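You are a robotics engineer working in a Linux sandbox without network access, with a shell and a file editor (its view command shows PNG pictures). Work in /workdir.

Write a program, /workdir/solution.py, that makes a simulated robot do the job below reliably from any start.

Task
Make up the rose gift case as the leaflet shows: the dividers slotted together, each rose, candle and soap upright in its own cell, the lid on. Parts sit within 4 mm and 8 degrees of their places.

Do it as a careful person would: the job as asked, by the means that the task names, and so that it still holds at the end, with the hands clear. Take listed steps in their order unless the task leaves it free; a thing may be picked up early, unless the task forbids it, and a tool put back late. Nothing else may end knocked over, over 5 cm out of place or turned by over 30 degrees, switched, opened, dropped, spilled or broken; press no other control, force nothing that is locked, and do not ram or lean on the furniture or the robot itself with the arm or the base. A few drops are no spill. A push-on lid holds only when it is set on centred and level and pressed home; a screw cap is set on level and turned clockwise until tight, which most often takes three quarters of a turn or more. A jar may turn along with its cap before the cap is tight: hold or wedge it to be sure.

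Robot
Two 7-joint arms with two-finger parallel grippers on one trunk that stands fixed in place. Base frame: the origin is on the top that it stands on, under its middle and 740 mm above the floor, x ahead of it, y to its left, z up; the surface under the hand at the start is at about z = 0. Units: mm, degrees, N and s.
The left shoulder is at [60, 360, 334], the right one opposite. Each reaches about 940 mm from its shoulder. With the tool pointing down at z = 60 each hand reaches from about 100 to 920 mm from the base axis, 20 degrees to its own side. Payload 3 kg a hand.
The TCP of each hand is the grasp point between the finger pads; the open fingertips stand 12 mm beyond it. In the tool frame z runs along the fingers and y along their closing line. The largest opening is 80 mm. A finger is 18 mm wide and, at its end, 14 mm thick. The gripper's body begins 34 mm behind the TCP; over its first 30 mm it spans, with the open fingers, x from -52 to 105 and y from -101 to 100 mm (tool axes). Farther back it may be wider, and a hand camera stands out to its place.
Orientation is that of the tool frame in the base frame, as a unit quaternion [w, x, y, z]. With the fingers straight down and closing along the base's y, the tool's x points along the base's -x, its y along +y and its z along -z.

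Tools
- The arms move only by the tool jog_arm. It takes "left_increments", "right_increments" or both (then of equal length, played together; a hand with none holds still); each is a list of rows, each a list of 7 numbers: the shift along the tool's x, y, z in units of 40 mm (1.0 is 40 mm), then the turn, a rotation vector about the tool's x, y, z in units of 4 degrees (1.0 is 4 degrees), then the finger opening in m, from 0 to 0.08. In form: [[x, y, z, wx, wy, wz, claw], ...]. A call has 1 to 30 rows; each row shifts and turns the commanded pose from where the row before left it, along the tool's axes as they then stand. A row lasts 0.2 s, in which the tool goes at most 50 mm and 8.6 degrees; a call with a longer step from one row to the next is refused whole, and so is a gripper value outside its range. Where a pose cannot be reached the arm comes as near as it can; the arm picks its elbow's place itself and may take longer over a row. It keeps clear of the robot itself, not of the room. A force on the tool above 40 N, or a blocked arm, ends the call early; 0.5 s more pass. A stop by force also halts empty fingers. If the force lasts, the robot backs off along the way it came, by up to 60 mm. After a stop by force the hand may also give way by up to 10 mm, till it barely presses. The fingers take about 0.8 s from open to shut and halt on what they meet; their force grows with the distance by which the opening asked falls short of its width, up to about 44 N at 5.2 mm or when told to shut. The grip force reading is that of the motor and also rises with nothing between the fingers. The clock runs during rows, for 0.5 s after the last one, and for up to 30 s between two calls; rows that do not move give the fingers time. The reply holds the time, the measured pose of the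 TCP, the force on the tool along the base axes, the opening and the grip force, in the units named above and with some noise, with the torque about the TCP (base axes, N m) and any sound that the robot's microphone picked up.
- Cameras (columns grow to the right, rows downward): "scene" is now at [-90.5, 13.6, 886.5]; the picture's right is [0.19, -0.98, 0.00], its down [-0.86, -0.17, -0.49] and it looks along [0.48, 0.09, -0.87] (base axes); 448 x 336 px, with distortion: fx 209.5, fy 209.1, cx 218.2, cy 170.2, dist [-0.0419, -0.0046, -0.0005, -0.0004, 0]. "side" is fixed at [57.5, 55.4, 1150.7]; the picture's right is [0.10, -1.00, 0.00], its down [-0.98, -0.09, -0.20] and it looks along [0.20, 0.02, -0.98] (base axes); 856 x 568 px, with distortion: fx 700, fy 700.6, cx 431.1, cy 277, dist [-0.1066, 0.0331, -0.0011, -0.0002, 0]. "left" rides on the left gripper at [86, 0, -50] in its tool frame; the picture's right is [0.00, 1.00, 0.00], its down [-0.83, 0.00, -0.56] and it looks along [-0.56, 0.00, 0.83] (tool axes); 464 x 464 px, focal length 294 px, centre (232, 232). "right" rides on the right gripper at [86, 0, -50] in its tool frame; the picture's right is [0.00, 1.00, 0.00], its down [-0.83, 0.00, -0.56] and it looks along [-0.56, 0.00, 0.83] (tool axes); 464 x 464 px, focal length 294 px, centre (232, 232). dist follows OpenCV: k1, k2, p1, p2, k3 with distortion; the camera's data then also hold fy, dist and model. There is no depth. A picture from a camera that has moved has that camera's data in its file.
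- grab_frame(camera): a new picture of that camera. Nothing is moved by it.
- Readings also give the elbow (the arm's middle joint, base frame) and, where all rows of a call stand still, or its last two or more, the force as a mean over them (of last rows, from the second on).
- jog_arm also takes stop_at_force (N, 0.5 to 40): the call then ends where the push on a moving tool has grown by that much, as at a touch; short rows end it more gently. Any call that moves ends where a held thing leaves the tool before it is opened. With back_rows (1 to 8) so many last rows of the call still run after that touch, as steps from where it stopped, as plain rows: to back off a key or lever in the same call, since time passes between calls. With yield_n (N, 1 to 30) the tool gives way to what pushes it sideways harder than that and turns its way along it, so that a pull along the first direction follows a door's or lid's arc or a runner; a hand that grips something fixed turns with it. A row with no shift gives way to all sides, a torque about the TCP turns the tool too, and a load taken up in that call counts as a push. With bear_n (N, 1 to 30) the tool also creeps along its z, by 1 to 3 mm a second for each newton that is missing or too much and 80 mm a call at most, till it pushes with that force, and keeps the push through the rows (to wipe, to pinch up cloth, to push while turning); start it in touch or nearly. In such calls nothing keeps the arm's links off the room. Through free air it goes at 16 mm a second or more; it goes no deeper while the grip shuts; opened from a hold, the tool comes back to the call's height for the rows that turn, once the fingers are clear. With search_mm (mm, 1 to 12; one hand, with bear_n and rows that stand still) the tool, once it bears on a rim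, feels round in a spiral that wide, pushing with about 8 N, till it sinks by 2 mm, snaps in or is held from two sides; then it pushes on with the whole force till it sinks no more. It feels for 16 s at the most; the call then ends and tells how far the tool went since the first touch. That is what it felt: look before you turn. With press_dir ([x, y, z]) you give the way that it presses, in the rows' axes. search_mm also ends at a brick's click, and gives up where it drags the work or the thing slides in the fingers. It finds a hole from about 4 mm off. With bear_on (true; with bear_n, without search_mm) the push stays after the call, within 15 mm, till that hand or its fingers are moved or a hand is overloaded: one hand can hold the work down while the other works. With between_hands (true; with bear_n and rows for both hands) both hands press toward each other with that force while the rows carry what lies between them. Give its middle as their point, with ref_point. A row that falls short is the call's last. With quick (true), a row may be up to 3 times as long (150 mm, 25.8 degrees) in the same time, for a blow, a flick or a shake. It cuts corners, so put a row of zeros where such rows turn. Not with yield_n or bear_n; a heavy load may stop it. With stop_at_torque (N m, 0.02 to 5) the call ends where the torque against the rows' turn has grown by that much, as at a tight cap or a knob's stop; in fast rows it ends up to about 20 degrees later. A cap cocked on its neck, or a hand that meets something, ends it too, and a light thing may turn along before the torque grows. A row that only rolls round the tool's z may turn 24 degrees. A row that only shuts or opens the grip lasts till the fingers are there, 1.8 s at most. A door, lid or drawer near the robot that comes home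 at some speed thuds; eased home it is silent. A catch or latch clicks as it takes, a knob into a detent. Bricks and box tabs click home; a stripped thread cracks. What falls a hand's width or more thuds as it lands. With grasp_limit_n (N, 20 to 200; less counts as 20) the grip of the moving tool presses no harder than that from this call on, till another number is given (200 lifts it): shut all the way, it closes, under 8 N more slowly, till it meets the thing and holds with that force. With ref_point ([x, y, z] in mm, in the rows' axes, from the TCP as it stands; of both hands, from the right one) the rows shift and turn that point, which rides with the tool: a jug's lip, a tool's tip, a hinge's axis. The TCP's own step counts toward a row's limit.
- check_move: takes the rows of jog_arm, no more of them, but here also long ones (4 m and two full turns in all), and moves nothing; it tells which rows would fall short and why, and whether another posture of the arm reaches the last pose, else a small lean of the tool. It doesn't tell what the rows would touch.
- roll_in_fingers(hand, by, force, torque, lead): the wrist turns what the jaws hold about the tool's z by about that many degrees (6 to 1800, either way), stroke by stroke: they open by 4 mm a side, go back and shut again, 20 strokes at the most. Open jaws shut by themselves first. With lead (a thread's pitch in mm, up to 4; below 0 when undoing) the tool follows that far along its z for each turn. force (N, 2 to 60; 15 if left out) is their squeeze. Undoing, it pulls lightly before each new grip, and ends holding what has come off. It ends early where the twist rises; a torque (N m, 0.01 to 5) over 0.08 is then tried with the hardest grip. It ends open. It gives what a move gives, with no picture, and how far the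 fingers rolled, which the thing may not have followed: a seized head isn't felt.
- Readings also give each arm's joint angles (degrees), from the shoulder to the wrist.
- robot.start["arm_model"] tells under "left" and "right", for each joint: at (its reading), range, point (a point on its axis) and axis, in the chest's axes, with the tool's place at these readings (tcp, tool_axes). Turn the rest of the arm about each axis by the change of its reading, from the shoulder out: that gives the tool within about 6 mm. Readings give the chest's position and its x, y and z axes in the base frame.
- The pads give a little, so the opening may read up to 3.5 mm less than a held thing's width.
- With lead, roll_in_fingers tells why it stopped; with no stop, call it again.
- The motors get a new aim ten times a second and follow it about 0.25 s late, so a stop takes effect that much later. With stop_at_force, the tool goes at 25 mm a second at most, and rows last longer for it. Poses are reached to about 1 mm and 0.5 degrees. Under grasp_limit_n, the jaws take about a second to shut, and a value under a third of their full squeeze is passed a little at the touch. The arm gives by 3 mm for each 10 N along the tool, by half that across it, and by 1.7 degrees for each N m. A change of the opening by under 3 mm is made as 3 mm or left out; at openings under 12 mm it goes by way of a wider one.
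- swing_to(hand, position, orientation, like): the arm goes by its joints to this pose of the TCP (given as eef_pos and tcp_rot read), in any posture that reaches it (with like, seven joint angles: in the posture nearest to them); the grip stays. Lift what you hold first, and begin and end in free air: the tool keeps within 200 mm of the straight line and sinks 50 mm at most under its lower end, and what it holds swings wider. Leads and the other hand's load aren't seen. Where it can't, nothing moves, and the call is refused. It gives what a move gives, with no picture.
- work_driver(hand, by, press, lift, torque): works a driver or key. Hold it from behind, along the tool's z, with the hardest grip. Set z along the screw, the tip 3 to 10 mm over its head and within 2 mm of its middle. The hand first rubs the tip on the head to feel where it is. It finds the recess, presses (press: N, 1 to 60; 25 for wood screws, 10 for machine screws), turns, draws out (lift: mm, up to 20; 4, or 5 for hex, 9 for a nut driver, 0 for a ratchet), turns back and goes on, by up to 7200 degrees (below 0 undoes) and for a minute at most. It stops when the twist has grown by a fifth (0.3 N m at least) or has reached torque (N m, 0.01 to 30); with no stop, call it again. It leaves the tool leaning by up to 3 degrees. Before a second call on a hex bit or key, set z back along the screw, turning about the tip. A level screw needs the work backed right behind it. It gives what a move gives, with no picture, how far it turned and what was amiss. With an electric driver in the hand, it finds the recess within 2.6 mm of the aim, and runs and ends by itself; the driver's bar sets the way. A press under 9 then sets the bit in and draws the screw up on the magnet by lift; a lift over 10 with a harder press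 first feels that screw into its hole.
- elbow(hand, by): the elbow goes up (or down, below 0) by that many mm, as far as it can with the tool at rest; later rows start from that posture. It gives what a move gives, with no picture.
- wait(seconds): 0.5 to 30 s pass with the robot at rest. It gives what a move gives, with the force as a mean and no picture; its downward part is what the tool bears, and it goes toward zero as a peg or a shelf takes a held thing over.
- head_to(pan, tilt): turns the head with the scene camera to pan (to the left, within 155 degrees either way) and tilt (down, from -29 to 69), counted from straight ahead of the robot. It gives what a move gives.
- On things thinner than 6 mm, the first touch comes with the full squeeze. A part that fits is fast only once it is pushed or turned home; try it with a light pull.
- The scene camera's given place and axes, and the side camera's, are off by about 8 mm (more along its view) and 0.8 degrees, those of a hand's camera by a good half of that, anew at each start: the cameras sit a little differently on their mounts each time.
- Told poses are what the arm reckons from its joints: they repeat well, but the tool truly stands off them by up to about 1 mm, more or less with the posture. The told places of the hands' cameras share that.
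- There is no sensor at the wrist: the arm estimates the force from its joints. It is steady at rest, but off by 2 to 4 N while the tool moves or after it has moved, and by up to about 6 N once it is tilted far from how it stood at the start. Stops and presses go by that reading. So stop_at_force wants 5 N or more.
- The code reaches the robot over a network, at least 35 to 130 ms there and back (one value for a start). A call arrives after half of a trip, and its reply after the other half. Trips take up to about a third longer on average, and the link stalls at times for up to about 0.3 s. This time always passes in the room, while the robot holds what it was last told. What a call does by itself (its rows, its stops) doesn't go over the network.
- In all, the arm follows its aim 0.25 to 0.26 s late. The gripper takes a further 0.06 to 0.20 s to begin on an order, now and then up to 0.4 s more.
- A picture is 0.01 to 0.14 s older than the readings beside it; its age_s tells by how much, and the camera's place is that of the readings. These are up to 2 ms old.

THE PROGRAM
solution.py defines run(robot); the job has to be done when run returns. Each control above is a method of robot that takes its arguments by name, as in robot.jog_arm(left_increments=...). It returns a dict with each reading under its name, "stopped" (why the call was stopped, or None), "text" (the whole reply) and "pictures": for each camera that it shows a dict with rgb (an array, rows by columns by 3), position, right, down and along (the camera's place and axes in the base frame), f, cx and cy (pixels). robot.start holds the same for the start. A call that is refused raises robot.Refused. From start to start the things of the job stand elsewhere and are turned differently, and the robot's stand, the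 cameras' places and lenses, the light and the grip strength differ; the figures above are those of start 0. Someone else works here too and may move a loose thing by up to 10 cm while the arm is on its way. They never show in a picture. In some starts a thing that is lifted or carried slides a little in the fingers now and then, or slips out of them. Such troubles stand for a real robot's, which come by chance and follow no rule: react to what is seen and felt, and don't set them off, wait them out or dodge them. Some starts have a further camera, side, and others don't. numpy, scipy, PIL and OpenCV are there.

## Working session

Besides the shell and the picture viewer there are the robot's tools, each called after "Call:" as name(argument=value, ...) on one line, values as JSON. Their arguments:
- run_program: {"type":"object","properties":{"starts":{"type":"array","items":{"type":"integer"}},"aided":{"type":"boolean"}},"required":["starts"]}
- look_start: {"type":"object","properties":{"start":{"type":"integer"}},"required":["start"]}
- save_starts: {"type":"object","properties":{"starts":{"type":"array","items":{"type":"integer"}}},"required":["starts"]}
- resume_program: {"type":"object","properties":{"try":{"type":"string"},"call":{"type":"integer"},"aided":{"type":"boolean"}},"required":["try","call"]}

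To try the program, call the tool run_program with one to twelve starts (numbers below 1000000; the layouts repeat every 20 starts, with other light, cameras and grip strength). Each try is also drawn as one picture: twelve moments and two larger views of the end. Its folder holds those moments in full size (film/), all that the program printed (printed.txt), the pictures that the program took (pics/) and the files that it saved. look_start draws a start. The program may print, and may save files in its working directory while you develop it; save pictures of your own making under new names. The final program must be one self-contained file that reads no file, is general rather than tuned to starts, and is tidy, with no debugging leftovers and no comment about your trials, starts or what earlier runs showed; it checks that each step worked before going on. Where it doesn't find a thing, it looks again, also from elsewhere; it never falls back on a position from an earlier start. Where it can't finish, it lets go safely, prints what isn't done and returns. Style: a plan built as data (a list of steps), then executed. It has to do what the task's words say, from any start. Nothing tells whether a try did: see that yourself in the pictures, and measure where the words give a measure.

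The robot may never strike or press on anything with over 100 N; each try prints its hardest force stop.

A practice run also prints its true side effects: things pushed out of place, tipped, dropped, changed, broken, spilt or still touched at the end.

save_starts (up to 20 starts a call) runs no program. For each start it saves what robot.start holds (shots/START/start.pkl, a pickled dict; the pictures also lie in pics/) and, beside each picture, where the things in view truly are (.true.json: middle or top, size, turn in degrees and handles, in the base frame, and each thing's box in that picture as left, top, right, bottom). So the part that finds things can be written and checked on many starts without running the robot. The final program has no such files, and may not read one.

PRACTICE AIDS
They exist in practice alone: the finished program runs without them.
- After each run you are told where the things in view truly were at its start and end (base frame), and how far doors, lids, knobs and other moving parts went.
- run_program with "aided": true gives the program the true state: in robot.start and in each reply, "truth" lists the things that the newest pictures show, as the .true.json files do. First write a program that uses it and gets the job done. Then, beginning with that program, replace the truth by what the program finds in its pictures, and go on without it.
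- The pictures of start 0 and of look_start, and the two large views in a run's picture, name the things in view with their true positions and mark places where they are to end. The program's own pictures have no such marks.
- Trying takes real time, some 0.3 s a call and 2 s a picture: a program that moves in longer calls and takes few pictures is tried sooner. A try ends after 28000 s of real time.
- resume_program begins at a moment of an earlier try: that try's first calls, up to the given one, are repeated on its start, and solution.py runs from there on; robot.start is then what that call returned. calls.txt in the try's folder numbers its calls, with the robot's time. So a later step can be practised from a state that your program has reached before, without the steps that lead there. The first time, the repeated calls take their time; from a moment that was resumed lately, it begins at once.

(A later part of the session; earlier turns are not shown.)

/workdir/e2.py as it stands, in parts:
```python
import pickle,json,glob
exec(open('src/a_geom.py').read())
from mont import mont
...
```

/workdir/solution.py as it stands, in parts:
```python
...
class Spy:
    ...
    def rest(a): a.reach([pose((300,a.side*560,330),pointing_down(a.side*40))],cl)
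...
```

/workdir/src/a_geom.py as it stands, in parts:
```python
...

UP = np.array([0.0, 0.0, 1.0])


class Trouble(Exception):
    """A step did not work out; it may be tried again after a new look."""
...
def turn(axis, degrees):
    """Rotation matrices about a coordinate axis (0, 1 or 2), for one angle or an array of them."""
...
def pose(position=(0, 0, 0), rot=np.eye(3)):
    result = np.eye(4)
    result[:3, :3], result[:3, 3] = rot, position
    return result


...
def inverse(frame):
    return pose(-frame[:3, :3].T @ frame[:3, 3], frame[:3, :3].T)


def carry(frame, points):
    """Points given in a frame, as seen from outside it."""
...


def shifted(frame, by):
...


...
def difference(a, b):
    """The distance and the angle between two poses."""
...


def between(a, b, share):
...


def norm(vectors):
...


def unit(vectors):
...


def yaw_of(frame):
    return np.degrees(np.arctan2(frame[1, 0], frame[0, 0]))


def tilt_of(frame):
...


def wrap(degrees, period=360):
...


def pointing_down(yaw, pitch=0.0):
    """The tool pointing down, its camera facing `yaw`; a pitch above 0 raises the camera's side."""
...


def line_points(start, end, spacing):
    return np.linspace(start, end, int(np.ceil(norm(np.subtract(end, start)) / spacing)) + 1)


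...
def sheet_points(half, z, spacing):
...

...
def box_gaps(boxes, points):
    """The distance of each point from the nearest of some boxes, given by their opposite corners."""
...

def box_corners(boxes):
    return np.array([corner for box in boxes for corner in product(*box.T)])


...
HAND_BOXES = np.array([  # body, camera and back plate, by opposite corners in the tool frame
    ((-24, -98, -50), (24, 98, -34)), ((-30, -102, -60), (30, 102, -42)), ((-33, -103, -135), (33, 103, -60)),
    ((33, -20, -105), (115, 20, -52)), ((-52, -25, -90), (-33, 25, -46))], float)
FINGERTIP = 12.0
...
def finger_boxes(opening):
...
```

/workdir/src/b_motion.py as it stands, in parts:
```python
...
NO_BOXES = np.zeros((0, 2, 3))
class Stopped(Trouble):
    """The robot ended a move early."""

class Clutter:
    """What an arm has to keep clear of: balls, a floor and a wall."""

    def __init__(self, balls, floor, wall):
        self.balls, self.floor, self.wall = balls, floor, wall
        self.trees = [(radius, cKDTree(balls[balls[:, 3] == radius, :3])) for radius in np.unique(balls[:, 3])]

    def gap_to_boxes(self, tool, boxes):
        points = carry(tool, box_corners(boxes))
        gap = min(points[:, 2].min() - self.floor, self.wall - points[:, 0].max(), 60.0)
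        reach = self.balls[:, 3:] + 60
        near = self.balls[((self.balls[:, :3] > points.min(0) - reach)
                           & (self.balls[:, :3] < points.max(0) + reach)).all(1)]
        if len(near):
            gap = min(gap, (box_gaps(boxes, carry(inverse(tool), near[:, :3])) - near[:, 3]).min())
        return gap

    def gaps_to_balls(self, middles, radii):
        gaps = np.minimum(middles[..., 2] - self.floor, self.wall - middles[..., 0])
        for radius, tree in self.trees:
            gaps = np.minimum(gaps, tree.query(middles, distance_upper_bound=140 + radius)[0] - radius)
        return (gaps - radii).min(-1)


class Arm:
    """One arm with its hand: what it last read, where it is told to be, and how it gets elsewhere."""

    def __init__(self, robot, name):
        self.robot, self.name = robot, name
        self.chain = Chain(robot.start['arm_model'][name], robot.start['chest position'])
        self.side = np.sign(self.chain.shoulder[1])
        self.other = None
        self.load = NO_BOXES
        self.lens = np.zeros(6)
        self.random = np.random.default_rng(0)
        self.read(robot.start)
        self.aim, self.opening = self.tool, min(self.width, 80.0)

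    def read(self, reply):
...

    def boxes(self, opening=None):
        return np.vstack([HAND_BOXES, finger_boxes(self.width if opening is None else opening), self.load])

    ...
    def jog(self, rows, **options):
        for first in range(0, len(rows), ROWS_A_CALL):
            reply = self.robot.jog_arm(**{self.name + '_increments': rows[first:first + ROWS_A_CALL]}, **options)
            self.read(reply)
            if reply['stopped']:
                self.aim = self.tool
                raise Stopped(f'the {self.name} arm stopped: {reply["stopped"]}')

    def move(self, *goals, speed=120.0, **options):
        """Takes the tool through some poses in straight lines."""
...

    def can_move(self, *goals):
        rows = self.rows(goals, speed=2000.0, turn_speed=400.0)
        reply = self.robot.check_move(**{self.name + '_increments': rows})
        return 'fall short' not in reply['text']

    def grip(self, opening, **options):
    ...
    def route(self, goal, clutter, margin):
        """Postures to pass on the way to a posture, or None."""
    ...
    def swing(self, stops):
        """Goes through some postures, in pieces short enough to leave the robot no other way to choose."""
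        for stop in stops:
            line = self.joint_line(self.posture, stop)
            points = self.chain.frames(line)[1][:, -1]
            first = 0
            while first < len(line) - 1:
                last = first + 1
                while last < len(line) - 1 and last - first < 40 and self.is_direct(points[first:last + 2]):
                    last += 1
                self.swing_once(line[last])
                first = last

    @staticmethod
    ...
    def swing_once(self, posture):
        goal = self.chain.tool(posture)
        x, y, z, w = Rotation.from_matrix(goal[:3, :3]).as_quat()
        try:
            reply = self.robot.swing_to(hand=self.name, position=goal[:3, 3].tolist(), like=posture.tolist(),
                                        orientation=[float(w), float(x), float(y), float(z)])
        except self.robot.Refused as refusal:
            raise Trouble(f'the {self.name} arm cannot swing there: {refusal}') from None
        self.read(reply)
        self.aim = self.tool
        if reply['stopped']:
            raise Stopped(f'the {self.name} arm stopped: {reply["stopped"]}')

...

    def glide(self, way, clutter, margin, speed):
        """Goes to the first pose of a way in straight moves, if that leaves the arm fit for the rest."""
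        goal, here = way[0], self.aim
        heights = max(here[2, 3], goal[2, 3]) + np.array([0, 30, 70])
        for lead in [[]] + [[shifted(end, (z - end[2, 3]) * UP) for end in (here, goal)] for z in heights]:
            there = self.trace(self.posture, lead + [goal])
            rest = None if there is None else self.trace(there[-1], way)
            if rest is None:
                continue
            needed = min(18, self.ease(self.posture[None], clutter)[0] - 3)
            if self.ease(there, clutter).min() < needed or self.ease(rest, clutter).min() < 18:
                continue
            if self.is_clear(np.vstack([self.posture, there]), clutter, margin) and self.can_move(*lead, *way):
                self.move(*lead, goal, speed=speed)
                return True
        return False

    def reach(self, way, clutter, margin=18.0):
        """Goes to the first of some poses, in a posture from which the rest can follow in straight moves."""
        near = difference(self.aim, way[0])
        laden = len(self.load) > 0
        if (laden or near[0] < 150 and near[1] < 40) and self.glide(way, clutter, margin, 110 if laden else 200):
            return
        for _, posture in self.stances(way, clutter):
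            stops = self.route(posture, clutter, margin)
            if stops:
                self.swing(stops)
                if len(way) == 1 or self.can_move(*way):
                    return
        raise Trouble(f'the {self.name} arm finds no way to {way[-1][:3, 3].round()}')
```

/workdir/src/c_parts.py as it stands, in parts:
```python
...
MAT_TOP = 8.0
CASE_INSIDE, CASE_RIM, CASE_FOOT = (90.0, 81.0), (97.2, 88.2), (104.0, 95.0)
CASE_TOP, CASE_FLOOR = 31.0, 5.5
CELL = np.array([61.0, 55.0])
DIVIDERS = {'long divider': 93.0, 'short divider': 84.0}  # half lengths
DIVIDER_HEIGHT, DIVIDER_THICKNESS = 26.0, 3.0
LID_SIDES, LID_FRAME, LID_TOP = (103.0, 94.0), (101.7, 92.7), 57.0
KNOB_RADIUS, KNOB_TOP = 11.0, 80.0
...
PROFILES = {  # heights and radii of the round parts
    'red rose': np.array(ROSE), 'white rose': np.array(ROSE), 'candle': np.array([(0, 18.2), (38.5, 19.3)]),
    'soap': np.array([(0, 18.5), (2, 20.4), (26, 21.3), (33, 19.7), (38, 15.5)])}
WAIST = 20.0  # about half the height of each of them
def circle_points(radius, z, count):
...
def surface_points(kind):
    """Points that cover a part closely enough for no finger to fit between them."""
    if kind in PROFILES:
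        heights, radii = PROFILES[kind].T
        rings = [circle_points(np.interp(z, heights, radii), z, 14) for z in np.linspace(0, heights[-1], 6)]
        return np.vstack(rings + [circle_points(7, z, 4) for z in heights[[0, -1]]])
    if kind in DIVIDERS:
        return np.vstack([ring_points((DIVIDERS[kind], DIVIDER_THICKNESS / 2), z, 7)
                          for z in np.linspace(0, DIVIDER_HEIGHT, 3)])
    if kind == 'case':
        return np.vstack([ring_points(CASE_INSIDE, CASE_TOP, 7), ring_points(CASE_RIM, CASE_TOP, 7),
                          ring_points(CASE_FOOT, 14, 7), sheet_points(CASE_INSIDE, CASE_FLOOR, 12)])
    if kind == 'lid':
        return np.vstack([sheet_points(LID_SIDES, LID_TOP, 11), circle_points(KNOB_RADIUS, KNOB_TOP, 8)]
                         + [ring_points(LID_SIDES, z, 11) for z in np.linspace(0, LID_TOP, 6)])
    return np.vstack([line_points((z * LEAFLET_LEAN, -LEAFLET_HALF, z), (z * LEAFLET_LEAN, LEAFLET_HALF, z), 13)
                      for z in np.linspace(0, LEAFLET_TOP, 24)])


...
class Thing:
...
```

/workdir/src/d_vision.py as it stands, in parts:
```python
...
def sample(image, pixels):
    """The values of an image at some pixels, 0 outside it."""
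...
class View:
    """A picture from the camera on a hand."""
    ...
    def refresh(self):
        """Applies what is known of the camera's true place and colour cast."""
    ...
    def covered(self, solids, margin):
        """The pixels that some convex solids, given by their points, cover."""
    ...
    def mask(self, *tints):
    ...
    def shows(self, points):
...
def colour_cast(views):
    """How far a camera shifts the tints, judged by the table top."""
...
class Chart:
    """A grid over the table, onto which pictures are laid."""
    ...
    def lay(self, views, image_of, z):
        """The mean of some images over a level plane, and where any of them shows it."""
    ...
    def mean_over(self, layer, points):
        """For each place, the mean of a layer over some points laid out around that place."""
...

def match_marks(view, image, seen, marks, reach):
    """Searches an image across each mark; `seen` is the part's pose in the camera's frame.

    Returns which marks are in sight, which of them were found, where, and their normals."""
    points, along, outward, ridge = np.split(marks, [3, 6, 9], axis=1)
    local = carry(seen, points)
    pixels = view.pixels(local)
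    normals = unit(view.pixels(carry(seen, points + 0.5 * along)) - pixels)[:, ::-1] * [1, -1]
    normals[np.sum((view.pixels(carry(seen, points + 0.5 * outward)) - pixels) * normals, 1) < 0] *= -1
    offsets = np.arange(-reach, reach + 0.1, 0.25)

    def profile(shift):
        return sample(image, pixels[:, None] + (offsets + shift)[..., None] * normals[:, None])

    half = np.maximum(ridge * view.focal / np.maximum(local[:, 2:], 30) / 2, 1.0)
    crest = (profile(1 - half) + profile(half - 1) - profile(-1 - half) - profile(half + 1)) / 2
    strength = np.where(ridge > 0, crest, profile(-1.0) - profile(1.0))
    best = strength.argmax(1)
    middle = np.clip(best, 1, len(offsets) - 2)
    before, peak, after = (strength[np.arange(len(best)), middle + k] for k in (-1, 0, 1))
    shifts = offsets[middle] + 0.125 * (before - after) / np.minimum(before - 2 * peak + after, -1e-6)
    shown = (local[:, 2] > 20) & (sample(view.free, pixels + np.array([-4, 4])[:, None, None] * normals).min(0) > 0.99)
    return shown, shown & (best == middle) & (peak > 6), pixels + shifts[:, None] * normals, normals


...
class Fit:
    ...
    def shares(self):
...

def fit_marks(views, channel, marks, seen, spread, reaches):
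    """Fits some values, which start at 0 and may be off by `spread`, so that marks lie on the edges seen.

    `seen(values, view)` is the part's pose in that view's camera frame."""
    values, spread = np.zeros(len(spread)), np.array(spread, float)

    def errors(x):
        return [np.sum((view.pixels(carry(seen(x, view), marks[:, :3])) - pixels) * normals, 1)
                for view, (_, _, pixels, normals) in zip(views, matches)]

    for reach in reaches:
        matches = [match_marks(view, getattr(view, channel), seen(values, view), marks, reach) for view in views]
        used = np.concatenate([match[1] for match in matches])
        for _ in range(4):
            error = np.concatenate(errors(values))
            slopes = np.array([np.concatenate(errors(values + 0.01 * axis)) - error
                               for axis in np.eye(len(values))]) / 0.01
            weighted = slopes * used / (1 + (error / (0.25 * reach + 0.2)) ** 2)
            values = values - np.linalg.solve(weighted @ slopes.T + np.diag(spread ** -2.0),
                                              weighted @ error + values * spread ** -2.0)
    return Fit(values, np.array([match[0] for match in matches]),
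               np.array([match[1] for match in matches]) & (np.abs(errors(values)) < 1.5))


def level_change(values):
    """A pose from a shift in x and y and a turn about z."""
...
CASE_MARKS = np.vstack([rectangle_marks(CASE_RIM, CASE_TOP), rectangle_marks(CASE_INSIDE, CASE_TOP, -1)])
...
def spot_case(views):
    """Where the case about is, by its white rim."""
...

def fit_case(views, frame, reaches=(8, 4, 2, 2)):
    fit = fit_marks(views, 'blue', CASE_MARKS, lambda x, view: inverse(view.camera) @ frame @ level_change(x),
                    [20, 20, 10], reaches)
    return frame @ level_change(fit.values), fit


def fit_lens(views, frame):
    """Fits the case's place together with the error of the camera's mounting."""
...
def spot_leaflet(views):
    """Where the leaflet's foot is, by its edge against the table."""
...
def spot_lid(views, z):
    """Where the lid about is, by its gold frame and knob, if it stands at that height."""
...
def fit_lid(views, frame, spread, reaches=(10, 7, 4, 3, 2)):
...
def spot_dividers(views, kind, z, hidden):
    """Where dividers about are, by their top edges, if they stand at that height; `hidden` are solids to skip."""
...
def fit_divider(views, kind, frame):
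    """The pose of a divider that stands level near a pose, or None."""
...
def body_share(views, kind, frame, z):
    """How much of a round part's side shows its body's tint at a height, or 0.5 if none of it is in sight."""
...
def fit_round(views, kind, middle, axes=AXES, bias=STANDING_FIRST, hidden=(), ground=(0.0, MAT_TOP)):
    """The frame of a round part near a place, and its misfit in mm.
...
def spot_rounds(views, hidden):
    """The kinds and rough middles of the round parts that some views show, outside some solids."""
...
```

```bash
cd /workdir && python3 - <<'E'
s=open('src/a_geom.py').read()
s=s.replace('''def yaw_of(frame):
    return np.degrees(np.arctan2(frame[1, 0], frame[0, 0]))
''','''def bearing(vector):
    return np.degrees(np.arctan2(vector[1], vector[0]))


def yaw_of(frame):
    return bearing(frame[:3, 0])
''')
s=s.replace('''def line_points(''','''def facing(eye, target, yaw):
    """The tool's pose with its camera at `eye`, turned toward `yaw`, and `target` in sight clear of the fingers."""
    sight = unit(np.subtract(target, eye))
    across = turn(2, yaw)[:, 1]
    across = unit(across - (across @ sight) * sight)
    rot = np.c_[np.cross(across, sight), across, sight] @ turn(1, 24)
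    return pose(eye - rot @ CAMERA, rot)


def line_points(''',1)
s=s.replace("UP = np.array([0.0, 0.0, 1.0])\n","UP = np.array([0.0, 0.0, 1.0])\nCAMERA = np.array([86.0, 0.0, -50.0])  # in the tool's frame\n")
s=s.replace('''def box_corners(boxes):''','''def boxes_around(points, size=60.0):
    """Boxes of at most about that size that together hold some points."""
    cells = np.unique((points - points.min(0)) // size, axis=0, return_inverse=True)[1].ravel()
    return np.array([(points[cells == k].min(0), points[cells == k].max(0)) for k in range(cells.max() + 1)])


def box_corners(boxes):''')
s=s.replace('''    return np.array([corner for box in boxes for corner in product(*box.T)])''','''    picks = np.array(list(product((0, 1), repeat=3)))
    return np.asarray(boxes)[:, picks, np.arange(3)].reshape(-1, 3)''')
open('src/a_geom.py','w').write(s)

s=open('src/b_motion.py').read()
a=s.index("class Clutter");b=s.index("class Arm")
s=s[:a]+'''class Clutter:
    """What an arm has to keep clear of: some points, and the sides of the box that it has to stay in."""

    def __init__(self, points, room):
        self.points, self.room = points, room
        self.tree = cKDTree(points)

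    def gaps_to_room(self, points):
        return np.minimum(points - self.room[0], self.room[1] - points).min(-1)

    def gap_to_boxes(self, tool, boxes, enough=30.0):
        ends = carry(tool, box_corners(boxes))
        near = self.points[((self.points > ends.min(0) - enough) & (self.points < ends.max(0) + enough)).all(1)]
        return box_gaps(boxes, carry(inverse(tool), near)).min(initial=min(enough, self.gaps_to_room(ends).min()))

    def gaps_to_balls(self, middles, radii):
        gaps = np.minimum(self.gaps_to_room(middles), self.tree.query(middles, distance_upper_bound=130)[0])
        return (gaps - radii).min(-1)


'''+s[b:]
s=s.replace("        self.lens = np.zeros(6)\n","        self.lens, self.cast = np.zeros(6), np.zeros(2)\n")
s=s.replace('''    def can_move(self''','''    def settle(self, goal, within=0.35):
        """Corrects the aim until the tool stands at a pose as exactly as it will."""
        for _ in range(4):
            distance, angle = difference(self.tool, goal)
            if distance < within and angle < within / 2:
                break
            self.move(goal @ inverse(self.tool) @ self.aim, speed=40.0)

    def feel(self, by, force, speed=20.0):
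        """Shifts the tool until it touches something; returns how much of the way was left."""
        goal = shifted(self.tool, by)
        try:
            self.move(shifted(self.aim, by), speed=speed, stop_at_force=force)
        except Touched:
            return (goal[:3, 3] - self.tool[:3, 3]) @ unit(by)
        return 0.0

    def can_move(self''')
s=s.replace('''class Clutter:''','''class Touched(Stopped):
    """The robot ended a move at a force."""


class Lost(Stopped):
    """What the hand held has slipped out of it."""


class Clutter:''')
s=s.replace('''            self.read(reply)
            if reply['stopped']:
                self.aim = self.tool
                raise Stopped(f'the {self.name} arm stopped: {reply["stopped"]}')
''','''            self.take_in(reply)
''')
s=s.replace('''        self.read(reply)
        self.aim = self.tool
        if reply['stopped']:
            raise Stopped(f'the {self.name} arm stopped: {reply["stopped"]}')
''','''        self.take_in(reply)
        self.aim = self.tool
''')
s=s.replace('''    def boxes(self, opening=None):''','''    def take_in(self, reply):
        """Reads the reply to a move, and raises if the move was cut short."""
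        self.read(reply)
        why = reply['stopped']
        if why:
            self.aim = self.tool
            kind = Lost if 'left the' in why else Touched if 'force' in why or 'touch' in why else Stopped
            raise kind(f'the {self.name} arm {why}')

    def look(self):
        """A picture from the hand's camera, once the arm has come to rest."""
        self.read(self.robot.wait(seconds=0.5))
        return View(self.robot.grab_frame(camera=self.name)['pictures'][self.name], self)

    def boxes(self, opening=None):''')
a=s.index("    def reach(self")
s=s[:a]+'''    def reach(self, way, clutter, margin=15.0):
        """Goes to the first of some poses, in a posture from which the rest can follow in straight moves."""
        near = difference(self.aim, way[0])
        laden = len(self.load) > 0
        if (laden or near[0] < 250 and near[1] < 50) and self.glide(way, clutter, margin, 130 if laden else 200):
            return
        for _, posture in self.stances(way, clutter):
            stops = self.route(posture, clutter, margin)
            if stops and self.swing(stops) and (len(way) == 1 or self.can_move(*way)):
                return
        if not self.glide(way, clutter, margin, 130, least=3):
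            raise Trouble(f'the {self.name} arm finds no way to {way[-1][:3, 3].round()}')

    def best_of(self, options, clutter, opening=None, gap=3.0, count=5):
        """Ranks ways, each given after a score of its own, by how well the arm can follow them.

        The options come best first; only the first few that the hand fits through are weighed."""
        boxes, ranked = np.vstack([HAND_BOXES, finger_boxes(self.width if opening is None else opening)]), []
        for option in options:
            score, way = option[:2]
            room = min(clutter.gap_to_boxes(tool, boxes) for tool in way[::-1])
            stances = self.stances(way, clutter) if room >= gap else []
            if stances:
                ranked.append((score + stances[0][0] + 2 * min(room, 10), option))
            if len(ranked) == count:
                break
        return [option for _, option in sorted(ranked, key=lambda pair: -pair[0])]

    def go_look(self, eye, target, clutter):
        """A picture of a place from some point, with the hand turned any way that is easy."""
        ahead = bearing(np.subtract(target, self.chain.shoulder))
        yaws = sorted(ahead + np.arange(-180, 180, 30), key=lambda yaw: abs(wrap(yaw - ahead))
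                      + 0.5 * abs(wrap(yaw - bearing(-self.tool[:3, 0]))))
        for _, way in self.best_of([(0, [facing(eye, target, yaw)]) for yaw in yaws], clutter, gap=18, count=3):
            try:
                self.reach(way, clutter)
            except Stopped:
                raise
            except Trouble:
                continue
            return self.look()
        return None
'''
s=s.replace("def glide(self, way, clutter, margin, speed):","def glide(self, way, clutter, margin, speed, least=18):").replace("needed = min(18, ","needed = min(least, ").replace("clutter).min() < 18:","clutter).min() < least:")
s=s.replace('''        """Goes through some postures, in pieces short enough to leave the robot no other way to choose."""''','''        """Goes through some postures, in pieces short enough to leave the robot no other way to choose.

        Returns whether the robot took them all."""''')
s=s.replace('''                self.swing_once(line[last])
                first = last
''','''                if not self.swing_once(line[last]):
                    return False
                first = last
        return True
''')
s=s.replace('''        except self.robot.Refused as refusal:
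            raise Trouble(f'the {self.name} arm cannot swing there: {refusal}') from None
        self.take_in(reply)
        self.aim = self.tool
''','''        except self.robot.Refused:
            return False
        self.take_in(reply)
        self.aim = self.tool
        return True
''')
open('src/b_motion.py','w').write(s)

s=open('src/c_parts.py').read()
s=s.replace('''    if kind == 'case':''','''    if kind == 'holder':
        return np.vstack([sheet_points((9, 7), 9, 7) + (x, 0, 0) for x in (-55, 55)])
    if kind == 'case':''')
open('src/c_parts.py','w').write(s)
E
cat > src/e_scene.py <<'E'


# ---------------------------------------------------------------- what is known of the table

FEET = [np.vstack([circle_points(radius, z, 12) for z in (0, 330)]) + (x, y, 0)
        for x, y, radius in ((35, 360, 110), (35, -360, 110), (0, 0, 70))]


class Scene:
    """The things on the table as they were last seen, and the looks that keep them up to date."""

    def __init__(self):
        self.things = []
        self.room = np.array([(-400.0, -640.0, 0.0), (690.0, 640.0, 2000.0)])
        self.chart = Chart(5.0)
        self.mat = np.zeros(self.chart.places.shape[:2], np.float32)
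        self.wood = self.mat.copy()

    def all(self, *kinds):
        return [thing for thing in self.things if thing.kind in kinds]

    def one(self, kind):
        return next(iter(self.all(kind)), None)

    def put(self, kind, frame):
        """Notes where the only thing of a kind is; what stands in the case goes along with it."""
        thing = self.one(kind)
        if thing is None:
            self.things.append(Thing(kind, frame))
            return
        for each in [other for other in self.things if kind == 'case' and self.in_case(other)]:
            each.frame = frame @ inverse(thing.frame) @ each.frame
        thing.frame = frame

    def in_case(self, thing):
        case = self.one('case')
        return thing is not case and (np.abs(carry(inverse(case.frame), thing.middle())[:2]) < CASE_INSIDE).all()

    def clutter(self, *without):
        """Everything but some things; while the table is unknown, all the room that things may take up."""
        points = [thing.points() for thing in self.things if thing not in without]
        points.append(np.insert(self.chart.places[::2, ::2][self.mat[::2, ::2] > 0.5], 2, MAT_TOP, axis=1))
        if not self.one('leaflet'):
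            points += [surface_points('leaflet') + (480, y, 0) for y in (-200, 200)]
        if not self.one('lid'):
            points.append(sheet_points((220, 700), KNOB_TOP + MAT_TOP, 25) + (400, 0, 0))
        return Clutter(np.vstack(points), self.room)

    def solids(self, *kinds):
        return [thing.points() for thing in self.all(*kinds)]

    def ground_at(self, point):
        cell = np.round((point[:2] - self.chart.places[0, 0]) / self.chart.step).astype(int)
        return MAT_TOP * (self.mat[*np.clip(cell, 0, np.array(self.mat.shape) - 1)] > 0.5)

    def note_ground(self, views):
        """Notes where the mats are and where the table top is bare."""
        mat, seen = self.chart.lay(views, lambda view: cv2.medianBlur(view.mask('mat'), 5), MAT_TOP)
        wood, _ = self.chart.lay(views, lambda view: cv2.medianBlur(view.mask('wood'), 5), 0)
        mat = cv2.morphologyEx(np.float32(mat > 0.5), cv2.MORPH_OPEN, np.ones((3, 3), np.uint8))
        mat = cv2.morphologyEx(mat, cv2.MORPH_CLOSE, np.ones((13, 13), np.uint8))
        self.mat, self.wood = np.where(seen > 0.5, mat, self.mat), np.where(seen > 0.5, wood, self.wood)

    def note_room(self):
        """Lets the arms go as far sideways as the table was seen to reach."""
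        wide = np.flatnonzero((self.wood > 0.7).sum(0) > 12)
        ends = self.chart.places[0, wide[[0, -1]], 1]
        self.room[:, 1] = min(ends[0] + 10, self.room[0, 1]), max(ends[1] - 10, self.room[1, 1])

    # ---- looks

    def views_of(self, arm, target, offsets):
        """Pictures of a place from some offsets, as far as the arm gets there."""
        clutter = self.clutter()
        views = [arm.go_look(np.add(target, offset), target, clutter) for offset in offsets]
        return [view for view in views if view]

    def pair_over(self, arm, target, height, apart):
        """Two pictures of a place from above, some way apart."""
        views, outward = [], turn(2, bearing(np.subtract(target, arm.chain.shoulder)))
        offsets = [outward @ (x * apart, y * apart, height) for x, y in ((0, -0.5), (0, 0.5), (0.7, 0), (1, 0.6))]
        offsets[:2] = sorted(offsets[:2], key=lambda offset: norm(target + offset - arm.tool[:3, 3]))
        while offsets and len(views) < 2:
            views += self.views_of(arm, target, [offsets.pop(0)])
        if len(views) < 2:
            raise Trouble(f'the {arm.name} hand cannot look at {np.round(target)}')
        return views

    def survey(self, arm):
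        """Pictures of an arm's half of the table."""
        return [view for y in (410, 220, 20) for view in self.views_of(arm, (350, arm.side * y, 0), [(30, 0, 440)])]

    def calibrate(self, arm, survey):
        """Finds the case, and by it how the camera truly sits on the hand."""
        arm.cast = colour_cast(survey)
        for _ in range(3):
            frame = self.one('case').frame if self.one('case') else spot_case(survey)
            middle = frame[:3, 3] + CASE_TOP * UP
            views = self.views_of(arm, middle, [(20, 0, 330), (-10, 75, 215), (-75, 0, 165), (-10, -75, 215),
                                                (30, 0, 190)])
            frame, lens, fit = fit_lens(views, spot_case(views[:2]))
            if len(views) > 2 and fit.shares().min() > 0.6:
                arm.lens = lens
                self.put('case', self.like_before(frame))
                for view in survey + views:
                    view.refresh()
                return
            self.put('case', spot_case(self.survey(arm)[1:]))
        raise Trouble('the case is not to be seen')

    def like_before(self, frame):
        """The case's frame, turned end for end if that is nearer to how it was."""
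        case = self.one('case')
        return frame @ pose(rot=turn(2, 180)) if case and frame[:3, 0] @ case.frame[:3, 0] < 0 else frame

    def track_case(self, views, hidden=()):
        """Updates the case's place by some pictures; returns whether they show it about where it was."""
        frame, fit = fit_case(views, self.one('case').frame, hidden=hidden)
        along = np.abs(CASE_MARKS[:, 3]) > 0.5
        seen = fit.shares().min() > 0.55 and min(fit.met[:, along].sum(), fit.met[:, ~along].sum()) >= 10
        if seen:
            self.put('case', frame)
        return seen

    def find_case(self, arm):
        """Looks for the case from above, where it was and farther off."""
        for height in (260, 430):
            views = self.pair_over(arm, self.one('case').frame[:3, 3], height, 110)
            frame, fit = fit_case(views, self.like_before(spot_case(views)))
            if fit.shares().min() > 0.55 and fit.met.sum() > 200:
                self.put('case', frame)
                return
        raise Trouble('the case is not to be seen')

    def note_lid(self, views):
        """Notes the lid if some pictures show it; returns whether they do."""
        frame, fit = fit_lid(views, spot_lid(views, MAT_TOP)[1], [10, 10, 4, 4, 4, 10])
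        seen = fit.met.sum() > max(0.5 * fit.shown.sum(), 150)
        if seen:
            self.put('lid', frame)
        return seen

    def note_leaflet(self, views):
        rating, frame = spot_leaflet(views)
        if rating > 0.6:
            self.put('leaflet', frame)

    def forget(self, views, *kinds):
        """Drops the loose things of some kinds whose places are in sight."""
        for thing in self.all(*kinds):
            if not self.in_case(thing) and all(view.shows(thing.middle())[0] for view in views):
                self.things.remove(thing)

    def note(self, thing):
        """Notes a loose thing in place of what was thought to be there."""
        kinds = PROFILES if thing.kind in PROFILES else DIVIDERS
        for other in self.all(*kinds):
            if norm(other.middle() - thing.middle()) < 25 and not self.in_case(other):
                self.things.remove(other)
        self.things.append(thing)

    def note_dividers(self, views, kind):
        self.forget(views, kind)
        found = []
        for frame in spot_dividers(views, kind, MAT_TOP, self.solids('case', 'lid', 'leaflet') + FEET):
            frame = fit_divider(views, kind, frame)
            if frame is not None and all(abs(carry(inverse(other), frame[:3, 3])[1]) > 8 for other in found):
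                found.append(frame)
                self.note(Thing(kind, frame))

    def note_rounds(self, views):
        self.forget(views, *PROFILES)
        hidden = self.solids('case', 'lid', 'leaflet') + FEET
        for kind, middle in spot_rounds(views, hidden):
            frame, misfit = fit_round(views, kind, middle, hidden=hidden)
            if misfit < 2.5 and body_share(views, kind, frame, 28) > 0.4 and box_gaps(self.room[None], middle) < -30:
                self.note(Thing(kind, self.at_rest(frame)))

    def at_rest(self, frame):
        """A round part's frame, set straight on the ground if it nearly is."""
        if tilt_of(frame) > 11:
            return frame
        middle = carry(frame, (WAIST + 5) * UP)
        return pose([*middle[:2], self.ground_at(middle)])
E
python3 - <<'E'
s=open('/workdir/src/d_vision.py').read()
s=s.replace("def match_marks(view, image, seen, marks, reach):","def match_marks(view, image, free, seen, marks, reach):").replace("(sample(view.free, pixels + np.array([-4, 4])","(sample(free, pixels + np.array([-4, 4])")
s=s.replace("def fit_marks(views, channel, marks, seen, spread, reaches):","def fit_marks(views, channel, marks, seen, spread, reaches, hidden=()):")
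s=s.replace("""        matches = [match_marks(view, getattr(view, channel), seen(values, view), marks, reach) for view in views]""","""        matches = [match_marks(view, getattr(view, channel), free, seen(values, view), marks, reach)
                   for view, free in zip(views, frees)]""")
s=s.replace("""    values, spread = np.zeros(len(spread)), np.array(spread, float)
""","""    values, spread = np.zeros(len(spread)), np.array(spread, float)
    frees = [view.free * (1 - view.covered(hidden, 2)) for view in views]
""")
s=s.replace("def fit_case(views, frame, reaches=(8, 4, 2, 2)):","def fit_case(views, frame, hidden=()):").replace("[20, 20, 10], reaches)\n    return frame @ level_change(fit.values), fit\n\n\ndef fit_lens","[20, 20, 10], (8, 4, 2, 2), hidden)\n    return frame @ level_change(fit.values), fit\n\n\ndef fit_lens")
open('/workdir/src/d_vision.py','w').write(s)
E
cat > src/f_job.py <<'E'


# ---------------------------------------------------------------- the plan

@dataclass(frozen=True)
class Step:
    """One part, the hand that sets it, and its place in the case in cells from the middle."""
    kind: str
    hand: str
    cell: tuple = (0, 0)

    def __str__(self):
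        return self.kind if self.kind == 'lid' else f'{self.kind} at {self.cell}'

    def frame(self, case):
        z = LID_SEAT if self.kind == 'lid' else CASE_FLOOR
        return case.frame @ pose([*CELL * self.cell, z], turn(2, 90 * (self.kind == 'short divider')))


LID_SEAT = 12.0
PLAN = [
    Step('long divider', 'left', (0, 0.5)), Step('long divider', 'left', (0, -0.5)),
    Step('short divider', 'right', (0.5, 0)), Step('short divider', 'right', (-0.5, 0)),
    Step('candle', 'right', (1, 0)), Step('candle', 'right', (-1, 0)),
    Step('soap', 'right', (0, 1)), Step('soap', 'right', (0, -1)),
    Step('white rose', 'right', (0, 0)),
    Step('red rose', 'right', (1, 1)), Step('red rose', 'right', (1, -1)),
    Step('red rose', 'right', (-1, 1)), Step('red rose', 'right', (-1, -1)),
    Step('lid', 'left'),
]


# ---------------------------------------------------------------- doing it

ROUND_GRIP = CASE_TOP + 1.5 + FINGERTIP - CASE_FLOOR  # the height of the grip at which the fingers clear the dividers
HOVER = 55.0


def over(tool, height=HOVER):
    """The way straight down to a pose."""
    return [shifted(tool, height * UP), tool]


def toward(tool, distance=HOVER):
    """The way along the fingers to a pose."""
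    return [shifted(tool, -distance * unit(tool[:3, 2] - 0.5 * UP)), tool]


class Job:
    def __init__(self, robot):
        self.arms = {name: Arm(robot, name) for name in ('left', 'right')}
        self.arms['left'].other, self.arms['right'].other = self.arms['right'], self.arms['left']
        self.scene = Scene()
        self.working = None
        self.held = None  # the thing in the working hand, and the tool's pose in its frame

    def use(self, name):
        """Makes one arm the working one, with the other out of its way."""
        arm = self.arms[name]
        if arm is not self.working:
            self.park(arm.other)
            self.working = arm
        return arm

    def park(self, arm):
        arm.reach([pose((350, arm.side * 470, 340), pointing_down(arm.side * 20))], self.scene.clutter())

    def prepare(self):
        scene, surveys = self.scene, {}
        for arm in self.arms.values():
            arm.move(shifted(arm.aim, [min(0, 520 - arm.aim[0, 3]), 0, max(0, 330 - arm.aim[2, 3])]), speed=200)
        for name in ('right', 'left'):
            arm = self.use(name)
            surveys[name] = scene.survey(arm)
            scene.calibrate(arm, surveys[name])
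            scene.note_ground(surveys[name])
        scene.note_room()
        scene.note_leaflet(surveys['left'] + surveys['right'])
        scene.note_lid(surveys['left'][:2])
        scene.note_dividers(surveys['left'][:2], 'long divider')
        scene.note_dividers(surveys['right'][:2], 'short divider')
        scene.note_rounds(surveys['right'][:2])

    # ---- what all parts share

    def loose(self, kind):
        return [thing for thing in self.scene.all(kind) if not self.scene.in_case(thing)]

    def come_over(self, arm, thing, way, opening):
        arm.grip(opening)
        arm.reach(way, self.scene.clutter())
        return arm.look()

    def grasp(self, arm, thing, way, force):
        """Goes in along a way, shuts the fingers and notes the thing as held."""
        arm.move(between(*way, 0.35))
        if arm.feel(way[1][:3, 3] - arm.aim[:3, 3], 10, speed=25) > 2:
            arm.move(way[0])
            raise Trouble(f'the fingers met something on their way to the {thing.kind}')
        arm.settle(way[1], 0.8)
        SNAP(arm, 'at grasp')
        arm.grip(0, grasp_limit_n=force)
        hold = inverse(thing.frame) @ arm.tool
        self.scene.things.remove(thing)
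        self.note_hold(arm, thing, hold)

    def note_hold(self, arm, thing, hold):
        self.held = thing, hold
        arm.load = boxes_around(carry(inverse(hold), surface_points(thing.kind)))

    def release(self, arm, opening, way_out):
        thing, hold = self.held
        thing.frame = arm.tool @ inverse(hold)
        self.scene.things.append(thing)
        self.held, arm.load = None, NO_BOXES
        arm.grip(opening)
        arm.move(shifted(arm.aim, way_out), speed=80)

    def hover_over(self, arm, step, hold, turns, opening):
        """Brings the held thing over its place, checking that the case is still there; returns the turn chosen."""
        scene = self.scene
        for _ in range(3):
            options = self.set_options(arm, step, hold, turns, opening)
            if not options:
                raise Trouble(f'the {arm.name} hand cannot get at the place of the {step}')
            _, way, spin = options[0]
            arm.reach(way, scene.clutter())
            view = arm.look()
            load = carry(arm.tool @ inverse(hold), surface_points(step.kind))
            if scene.track_case([view], [] if step.kind == 'lid' else [load]):
                return spin, view
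            arm.move(shifted(arm.aim, 60 * UP))
            scene.find_case(arm)
        raise Trouble('the case does not stay in sight')

    def set_options(self, arm, step, hold, turns, opening):
        place, options = step.frame(self.scene.one('case')), []
        for spin in turns:
            tool = place @ pose(rot=turn(2, spin)) @ hold
            options.append((-0.05 * difference(arm.tool, tool)[1], over(tool, 45 if step.kind in DIVIDERS else 62), spin))
        clutter = self.scene.clutter(*[thing for thing in self.scene.all(*DIVIDERS) if step.kind in PROFILES])
        return arm.best_of(sorted(options, key=lambda option: -option[0]), clutter, opening, gap=0.5, count=4)

    # ---- dividers

    def divider_holds(self, kind):
        """Ways to hold a divider, with their scores, the best first."""
        half, holds = DIVIDERS[kind], []
        offsets = (18, 45, 60, 72, 0, -45) if kind == 'long divider' else (12, 45, 55, 66, -12, -50)
        for (rank, offset), (depth, flip, pitch) in product(enumerate(offsets),
                                                            product((19, 15, 12, 9, 7), (0, 180), (0, 12, -12, 24))):
            tip = FINGERTIP * np.cos(np.radians(pitch))
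            hold = pose(rot=turn(2, flip)) @ pose((-offset, 0, DIVIDER_HEIGHT - depth + tip), pointing_down(0, pitch))
            holds.append((1.5 * depth - 4 * rank - 0.4 * abs(pitch) - 30 * (half - offset > 85), hold))
        return sorted(holds, key=lambda pair: -pair[0])

    def set_divider(self, step):
        scene, arm = self.scene, self.use(step.hand)
        dividers = self.loose(step.kind)
        views = scene.pair_over(arm, np.mean([thing.middle() for thing in dividers], 0) + (50, 0, 0), 290, 90)
        scene.note_dividers(views, step.kind)
        if step.kind == 'long divider':
            scene.note_lid(views)
        else:
            scene.note_rounds(views)
        thing = max(self.loose(step.kind), key=lambda thing: thing.frame[0, 3])
        options = [(score, over(thing.frame @ hold, 60), hold) for score, hold in self.divider_holds(step.kind)]
        for _, way, hold in arm.best_of(options, scene.clutter(thing), 20, count=8):
            if self.set_options(arm, step, hold, (0, 180), 12):
                break
        else:
            raise Trouble(f'the {arm.name} hand cannot get at the {step.kind}')
        LOG('hold', hold[:3, 3], tilt_of(hold), yaw_of(hold))
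        view = self.come_over(arm, thing, way, 20)
        frame = fit_divider([view], step.kind, thing.frame)
        if frame is None:
            raise Trouble(f'the {step.kind} is not where it was')
        LOG('refit', (inverse(thing.frame) @ frame)[:3, 3], yaw_of(inverse(thing.frame) @ frame))
        thing.frame = frame
        self.grasp(arm, thing, over(frame @ hold, 60), 200)
        scene.things.append(Thing('holder', frame))
        _, hold = self.held
        LOG('hold', hold[:3, 3], tilt_of(hold), yaw_of(hold), arm.width)
        rot = hold[:3, :3]
        hold = pose(hold[:3, 3] * (1, 0, 1), Rotation.align_vectors([(0, np.sign(rot[1, 1]), 0)], [rot[:, 1]])[0].as_matrix() @ rot)
        self.note_hold(arm, thing, hold)
        SNAP(arm, 'gripped')
        arm.move(shifted(arm.aim, 15 * UP), speed=40)
        arm.move(shifted(arm.aim, 45 * UP))
        SNAP(arm, 'lifted')
        spin, view = self.hover_over(arm, step, hold, (0, 180), 12)
        tool = step.frame(scene.one('case')) @ pose(rot=turn(2, spin)) @ hold
        arm.move(shifted(tool, 30 * UP), speed=50)
        arm.settle(shifted(tool, 30 * UP))
        SNAP(arm, 'low')
        LOG('settled', difference(arm.tool, shifted(tool, 30 * UP)))
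        left = arm.feel(-30 * UP, 8, speed=12)
        LOG('left', left, arm.force, (inverse(tool) @ arm.tool)[:3, 3])
        SNAP(arm, 'in')
        self.release(arm, 14, 50 * UP)
        scene.track_case(scene.pair_over(arm, scene.one('case').frame[:3, 3] + 30 * UP, 190, 130))

    # ---- round parts

    def set_round(self, step):
        scene, arm = self.scene, self.use(step.hand)
        for _ in range(3):
            rounds = [thing for kind in PROFILES for thing in self.loose(kind)]
            thing = min(self.loose(step.kind), key=lambda thing: tilt_of(thing.frame))
            views = scene.pair_over(arm, thing.middle(), 270, 170)
            scene.note_rounds(views)
            scene.note_ground(views)
            thing = min(self.loose(step.kind), key=lambda other: norm(other.middle() - thing.middle()))
            if tilt_of(thing.frame) > 0:
                views = views[-1:] + scene.pair_over(arm, thing.middle(), 150, 170)
                frame, misfit = fit_round(views, thing.kind, thing.middle(), hidden=scene.solids('case', 'leaflet'))
                thing.frame = scene.at_rest(frame)
            LOG('round', thing.kind, thing.middle(), tilt_of(thing.frame), thing.frame[:3, 2])
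            if tilt_of(thing.frame) < 35:
                break
            self.stand_up(arm, thing, views)
        options = []
        for roll, pitch in product(range(0, 360, 15), (0, 10, -10)):
            hold = pose((ROUND_GRIP + 0.15 * abs(pitch)) * UP, pointing_down(roll, pitch))
            tool = thing.frame @ hold
            options.append((-abs(pitch) - 0.08 * abs(wrap(bearing(-tool[:3, 0]) - bearing(thing.middle() - arm.chain.shoulder))),
                            toward(tool), hold))
        options = arm.best_of(sorted(options, key=lambda option: -option[0]), scene.clutter(thing), 58)
        if not options:
            raise Trouble(f'the {arm.name} hand cannot get at the {step.kind}')
        _, way, hold = options[0]
        self.take_round(arm, thing, hold, views)
        _, hold = self.held
        diagonal = bearing(CELL) - bearing(-hold[:3, 0])
        turns = [side * bearing(CELL) + flip - bearing(-hold[:3, 0]) for side in (1, -1) for flip in (0, 180)]
        spin, view = self.hover_over(arm, step, hold, turns, 50)
        tool = step.frame(scene.one('case')) @ pose(rot=turn(2, spin)) @ hold
        arm.move(shifted(tool, 36 * UP), speed=70)
        arm.settle(shifted(tool, 36 * UP), 0.7)
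        left = arm.feel(-35.5 * UP, 8, speed=20)
        LOG('left', left, arm.force, (inverse(tool) @ arm.tool)[:3, 3])
        SNAP(arm, 'in')
        self.release(arm, 50, 45 * UP)
        scene.track_case(scene.views_of(arm, step.frame(scene.one('case'))[:3, 3] + 30 * UP, [(-15, 0, 170)]))

    def take_round(self, arm, thing, hold, views):
        scene = self.scene
        view = self.come_over(arm, thing, toward(thing.frame @ hold), 58)
        frame, misfit = fit_round(views[-2:] + [view], thing.kind, thing.middle(), thing.frame[None, :3, 2], 0,
                                  scene.solids('case', 'leaflet'))
        if misfit > 2.5:
            raise Trouble(f'the {thing.kind} is not where it was')
        shift = (carry(frame, WAIST * UP) - thing.middle()) * (1, 1, 0)
        LOG('refit', shift, misfit)
        thing.frame = shifted(thing.frame, shift)
        self.grasp(arm, thing, toward(thing.frame @ hold), 20)
        _, hold = self.held
        LOG('hold', hold[:3, 3], tilt_of(hold), arm.width)
        self.note_hold(arm, thing, hold @ pose((0, -(hold[:3, 3] @ hold[:3, 1]), 0)))
        arm.move(shifted(arm.aim, 15 * UP), speed=50)
        arm.move(shifted(arm.aim, 50 * UP))
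        SNAP(arm, 'lifted')

    def free_spots(self, near):
        """Level places with nothing on or near them, the nearest first."""
        scene, disc = self.scene, sheet_points((24, 24), 0, 4)
        flat = np.maximum(scene.chart.mean_over(scene.mat, disc),
                          scene.chart.mean_over(np.float32(scene.wood > 0.5) * (1 - scene.mat), disc)) > 0.97
        spots = np.array([(*place, scene.ground_at(place)) for place in scene.chart.places[::4, ::4][flat[::4, ::4]]])
        gaps = cKDTree(np.vstack([thing.points() for thing in scene.things])[:, :2]).query(spots[:, :2])[0]
        spots = spots[(gaps > 45) & (norm(spots - near) < 330) & (spots[:, 0] < 520)]
        return spots[np.argsort(norm(spots - near))]

    def stand_up(self, arm, thing, views):
        """Picks a lying part up and sets it on its foot at a free spot."""
        scene, options = self.scene, []
        level = bearing(thing.frame[2, :3] * -1)
        for pitch, flip, height in product(range(-70, 75, 5), (0, 180), (30,)):
            hold = pose(height * UP, pointing_down(level + flip, pitch))
            tool = thing.frame @ hold
            if tool[2, 2] < -0.5:
                options.append((-abs(pitch - 45) * 0.5, toward(tool), hold))
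        clutter = scene.clutter(thing)
        for _, way, hold in arm.best_of(sorted(options, key=lambda option: -option[0]), clutter, 58, gap=2, count=6):
            downs = [(0, over(pose(spot, turn(2, bearing(spot - arm.chain.shoulder) + swerve - bearing(-hold[:3, 0]))) @ hold))
                     for spot in self.free_spots(thing.middle()) for swerve in (0, 35, -35, 70, -70)]
            downs = arm.best_of(downs, clutter, 62, gap=4)
            if downs:
                break
        else:
            raise Trouble(f'the {arm.name} hand cannot stand the {thing.kind} up')
        LOG('stand up', tilt_of(hold), tilt_of(way[1]), downs[0][1][1][:3, 3])
        self.take_round(arm, thing, hold, views)
        arm.reach(downs[0][1], scene.clutter())
        SNAP(arm, 'upright')
        arm.move(shifted(downs[0][1][1], 12 * UP), speed=70)
        left = arm.feel(-13 * UP, 7, speed=12)
        LOG('left', left)
        self.release(arm, 62, -HOVER * unit(arm.tool[:3, 2] - 0.5 * UP))

    # ---- the lid

    def set_lid(self, step):
        scene, arm = self.scene, self.use(step.hand)
        scene.find_case(arm)
        thing = scene.one('lid')
        views = scene.pair_over(arm, thing.middle() + LID_TOP * UP, 260, 120)
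        scene.note_lid(views)
        holds = [pose((LID_TOP + 2.5 + FINGERTIP) * UP, pointing_down(roll)) for roll in range(0, 360, 45)]
        options = [(-0.1 * abs(wrap(bearing(-(thing.frame @ hold)[:3, 0]))), over(thing.frame @ hold), hold) for hold in holds]
        for _, way, hold in arm.best_of(sorted(options, key=lambda option: -option[0]), scene.clutter(thing), 45):
            if self.set_options(arm, step, hold, (0, 180), 45):
                break
        view = self.come_over(arm, thing, way, 45)
        thing.frame, fit = fit_lid(views + [view], thing.frame, [3, 3, 3, 2, 2, 3])
        LOG('lid', thing.frame[:3, 3], tilt_of(thing.frame), fit.shares())
        self.grasp(arm, thing, over(thing.frame @ hold), 200)
        LOG('width', arm.width)
        arm.move(shifted(arm.aim, 15 * UP), speed=40)
        arm.move(shifted(arm.aim, 55 * UP))
        SNAP(arm, 'lifted')
        _, hold = self.held
        spin, view = self.hover_over(arm, step, hold, (0, 180), 45)
        frame, fit = fit_lid([view], view.tool @ inverse(hold), [2, 2, 2, 2, 2, 2])
        LOG('in hand', fit.values, fit.shares(), fit.met.sum())
        hold = inverse(frame) @ view.tool
        self.note_hold(arm, thing, hold)
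        tool = step.frame(scene.one('case')) @ pose(rot=turn(2, spin)) @ hold
        arm.move(shifted(tool, 26 * UP), speed=50)
        arm.settle(shifted(tool, 26 * UP))
        SNAP(arm, 'low')
        left = arm.feel(-36 * UP, 10, speed=12)
        LOG('left', left, arm.force, (inverse(tool) @ arm.tool)[:3, 3])
        SNAP(arm, 'in')
        self.release(arm, 45, 50 * UP)
        scene.pair_over(arm, thing.middle() + LID_TOP * UP, 260, 150)


def run(robot):
    job = Job(robot)
    job.prepare()
    LOG(job.scene.room, [(thing.kind, thing.middle().round(), round(tilt_of(thing.frame))) for thing in job.scene.things])
    for step in PLAN:
        LOG('=====', step)
        try:
            (job.set_divider if step.kind in DIVIDERS else job.set_round if step.kind in PROFILES else job.set_lid)(step)
        except Trouble as trouble:
            LOG('TROUBLE', trouble)
            print(step, trouble)
            if job.held:
                return
    job.park(job.working)
E
cat > src/z_dev.py <<'E'


import pickle, time, traceback
np.set_printoptions(linewidth=250, suppress=True, precision=1)
_LOG = open('log.txt', 'w'); _DATA = []; _STATE = dict(n=0, truth=None, t=0, call=0)
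def LOG(*a):
    print(*[round(float(x), 2) if isinstance(x, (float, np.floating)) else x for x in a], file=_LOG, flush=True)
def SNAP(arm, tag):
    _STATE['tag'] = tag; arm.look()
class Spy:
    def __init__(s, r): s._r = r; s.start = r.start; s.Refused = r.Refused
    def __getattr__(s, n):
        f = getattr(s._r, n)
        def g(**k):
            _STATE['call'] += 1
            try: o = f(**k)
            except Exception as e:
                LOG('  ##', n, 'REFUSED', e); raise
            h = k.get('hand') or ('left' if 'left_increments' in k else 'right')
            if o.get('truth'): _STATE['truth'] = o['truth']
            if n == 'check_move':
                if 'short' in o['text']: LOG('  ##', n, o['text'][:150])
            elif n not in ('grab_frame', 'wait'):
                LOG('  ##', _STATE['call'], n[:5], h[0], o['time_s'], np.array(o[h + '_eef_pos']), np.round(o[h + '_joint angles']).astype(int), len(k.get(h + '_increments', [])), 'F', np.array(o[h + '_force']), 'w', o[h + '_width'], o['stopped'] or '', o['text'][o['text'].find('sound'):][:60] if 'sound' in o['text'] else '')
            return o
        return g
_look = Arm.look
def look(self):
    _STATE['truth'] = None
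    v = _look(self); tag = _STATE.pop('tag', None) or '/'.join(f.name for f in traceback.extract_stack()[-6:-1] if f.name not in ('run', 'views_of', 'go_look', '<listcomp>'))
    job = _STATE['job']; v.number = len(_DATA)
    _DATA.append(dict(tag=tag, hand=self.name, pic=v.picture, tool=v.tool, width=v.width, lens=self.lens.copy(), cast=self.cast.copy(), truth=_STATE['truth'],
                      things=[(t.kind, t.frame.copy()) for t in job.scene.things], held=job.held and (job.held[0].kind, job.held[1].copy())))
    LOG('  pic', v.number, tag)
    return v
Arm.look = look
_vinit = View.__init__
def vinit(self, picture, arm): self.picture = picture; _vinit(self, picture, arm)
View.__init__ = vinit
_jinit = Job.__init__
def jinit(self, robot): _STATE['job'] = self; _jinit(self, robot)
Job.__init__ = jinit
_run = run
def run(robot):
    t0 = time.process_time()
    try: _run(Spy(robot))
    except BaseException:
        LOG(traceback.format_exc()); print(traceback.format_exc()[-600:])
    finally:
        LOG('cpu', time.process_time() - t0)
        for d in _DATA:
            p = dict(d['pic']); p['rgb'] = cv2.imencode('.png', np.asarray(p['rgb']))[1]; d['pic'] = p
        pickle.dump(dict(data=_DATA, start={k: v for k, v in robot.start.items() if k != 'pictures'}), open('data.pkl', 'wb'))
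E
cat > build.sh <<'E'
cd /workdir; cat src/a_geom.py src/b_motion.py src/c_parts.py src/d_vision.py src/e_scene.py src/f_job.py > final.py; cat final.py src/z_dev.py > solution.py; python3 -c "import ast;ast.parse(open('solution.py').read())"
E
sh build.sh; df -h /workdir | tail -1
```

```text
/dev/vda        252G  1.9G   80G   3% /
```

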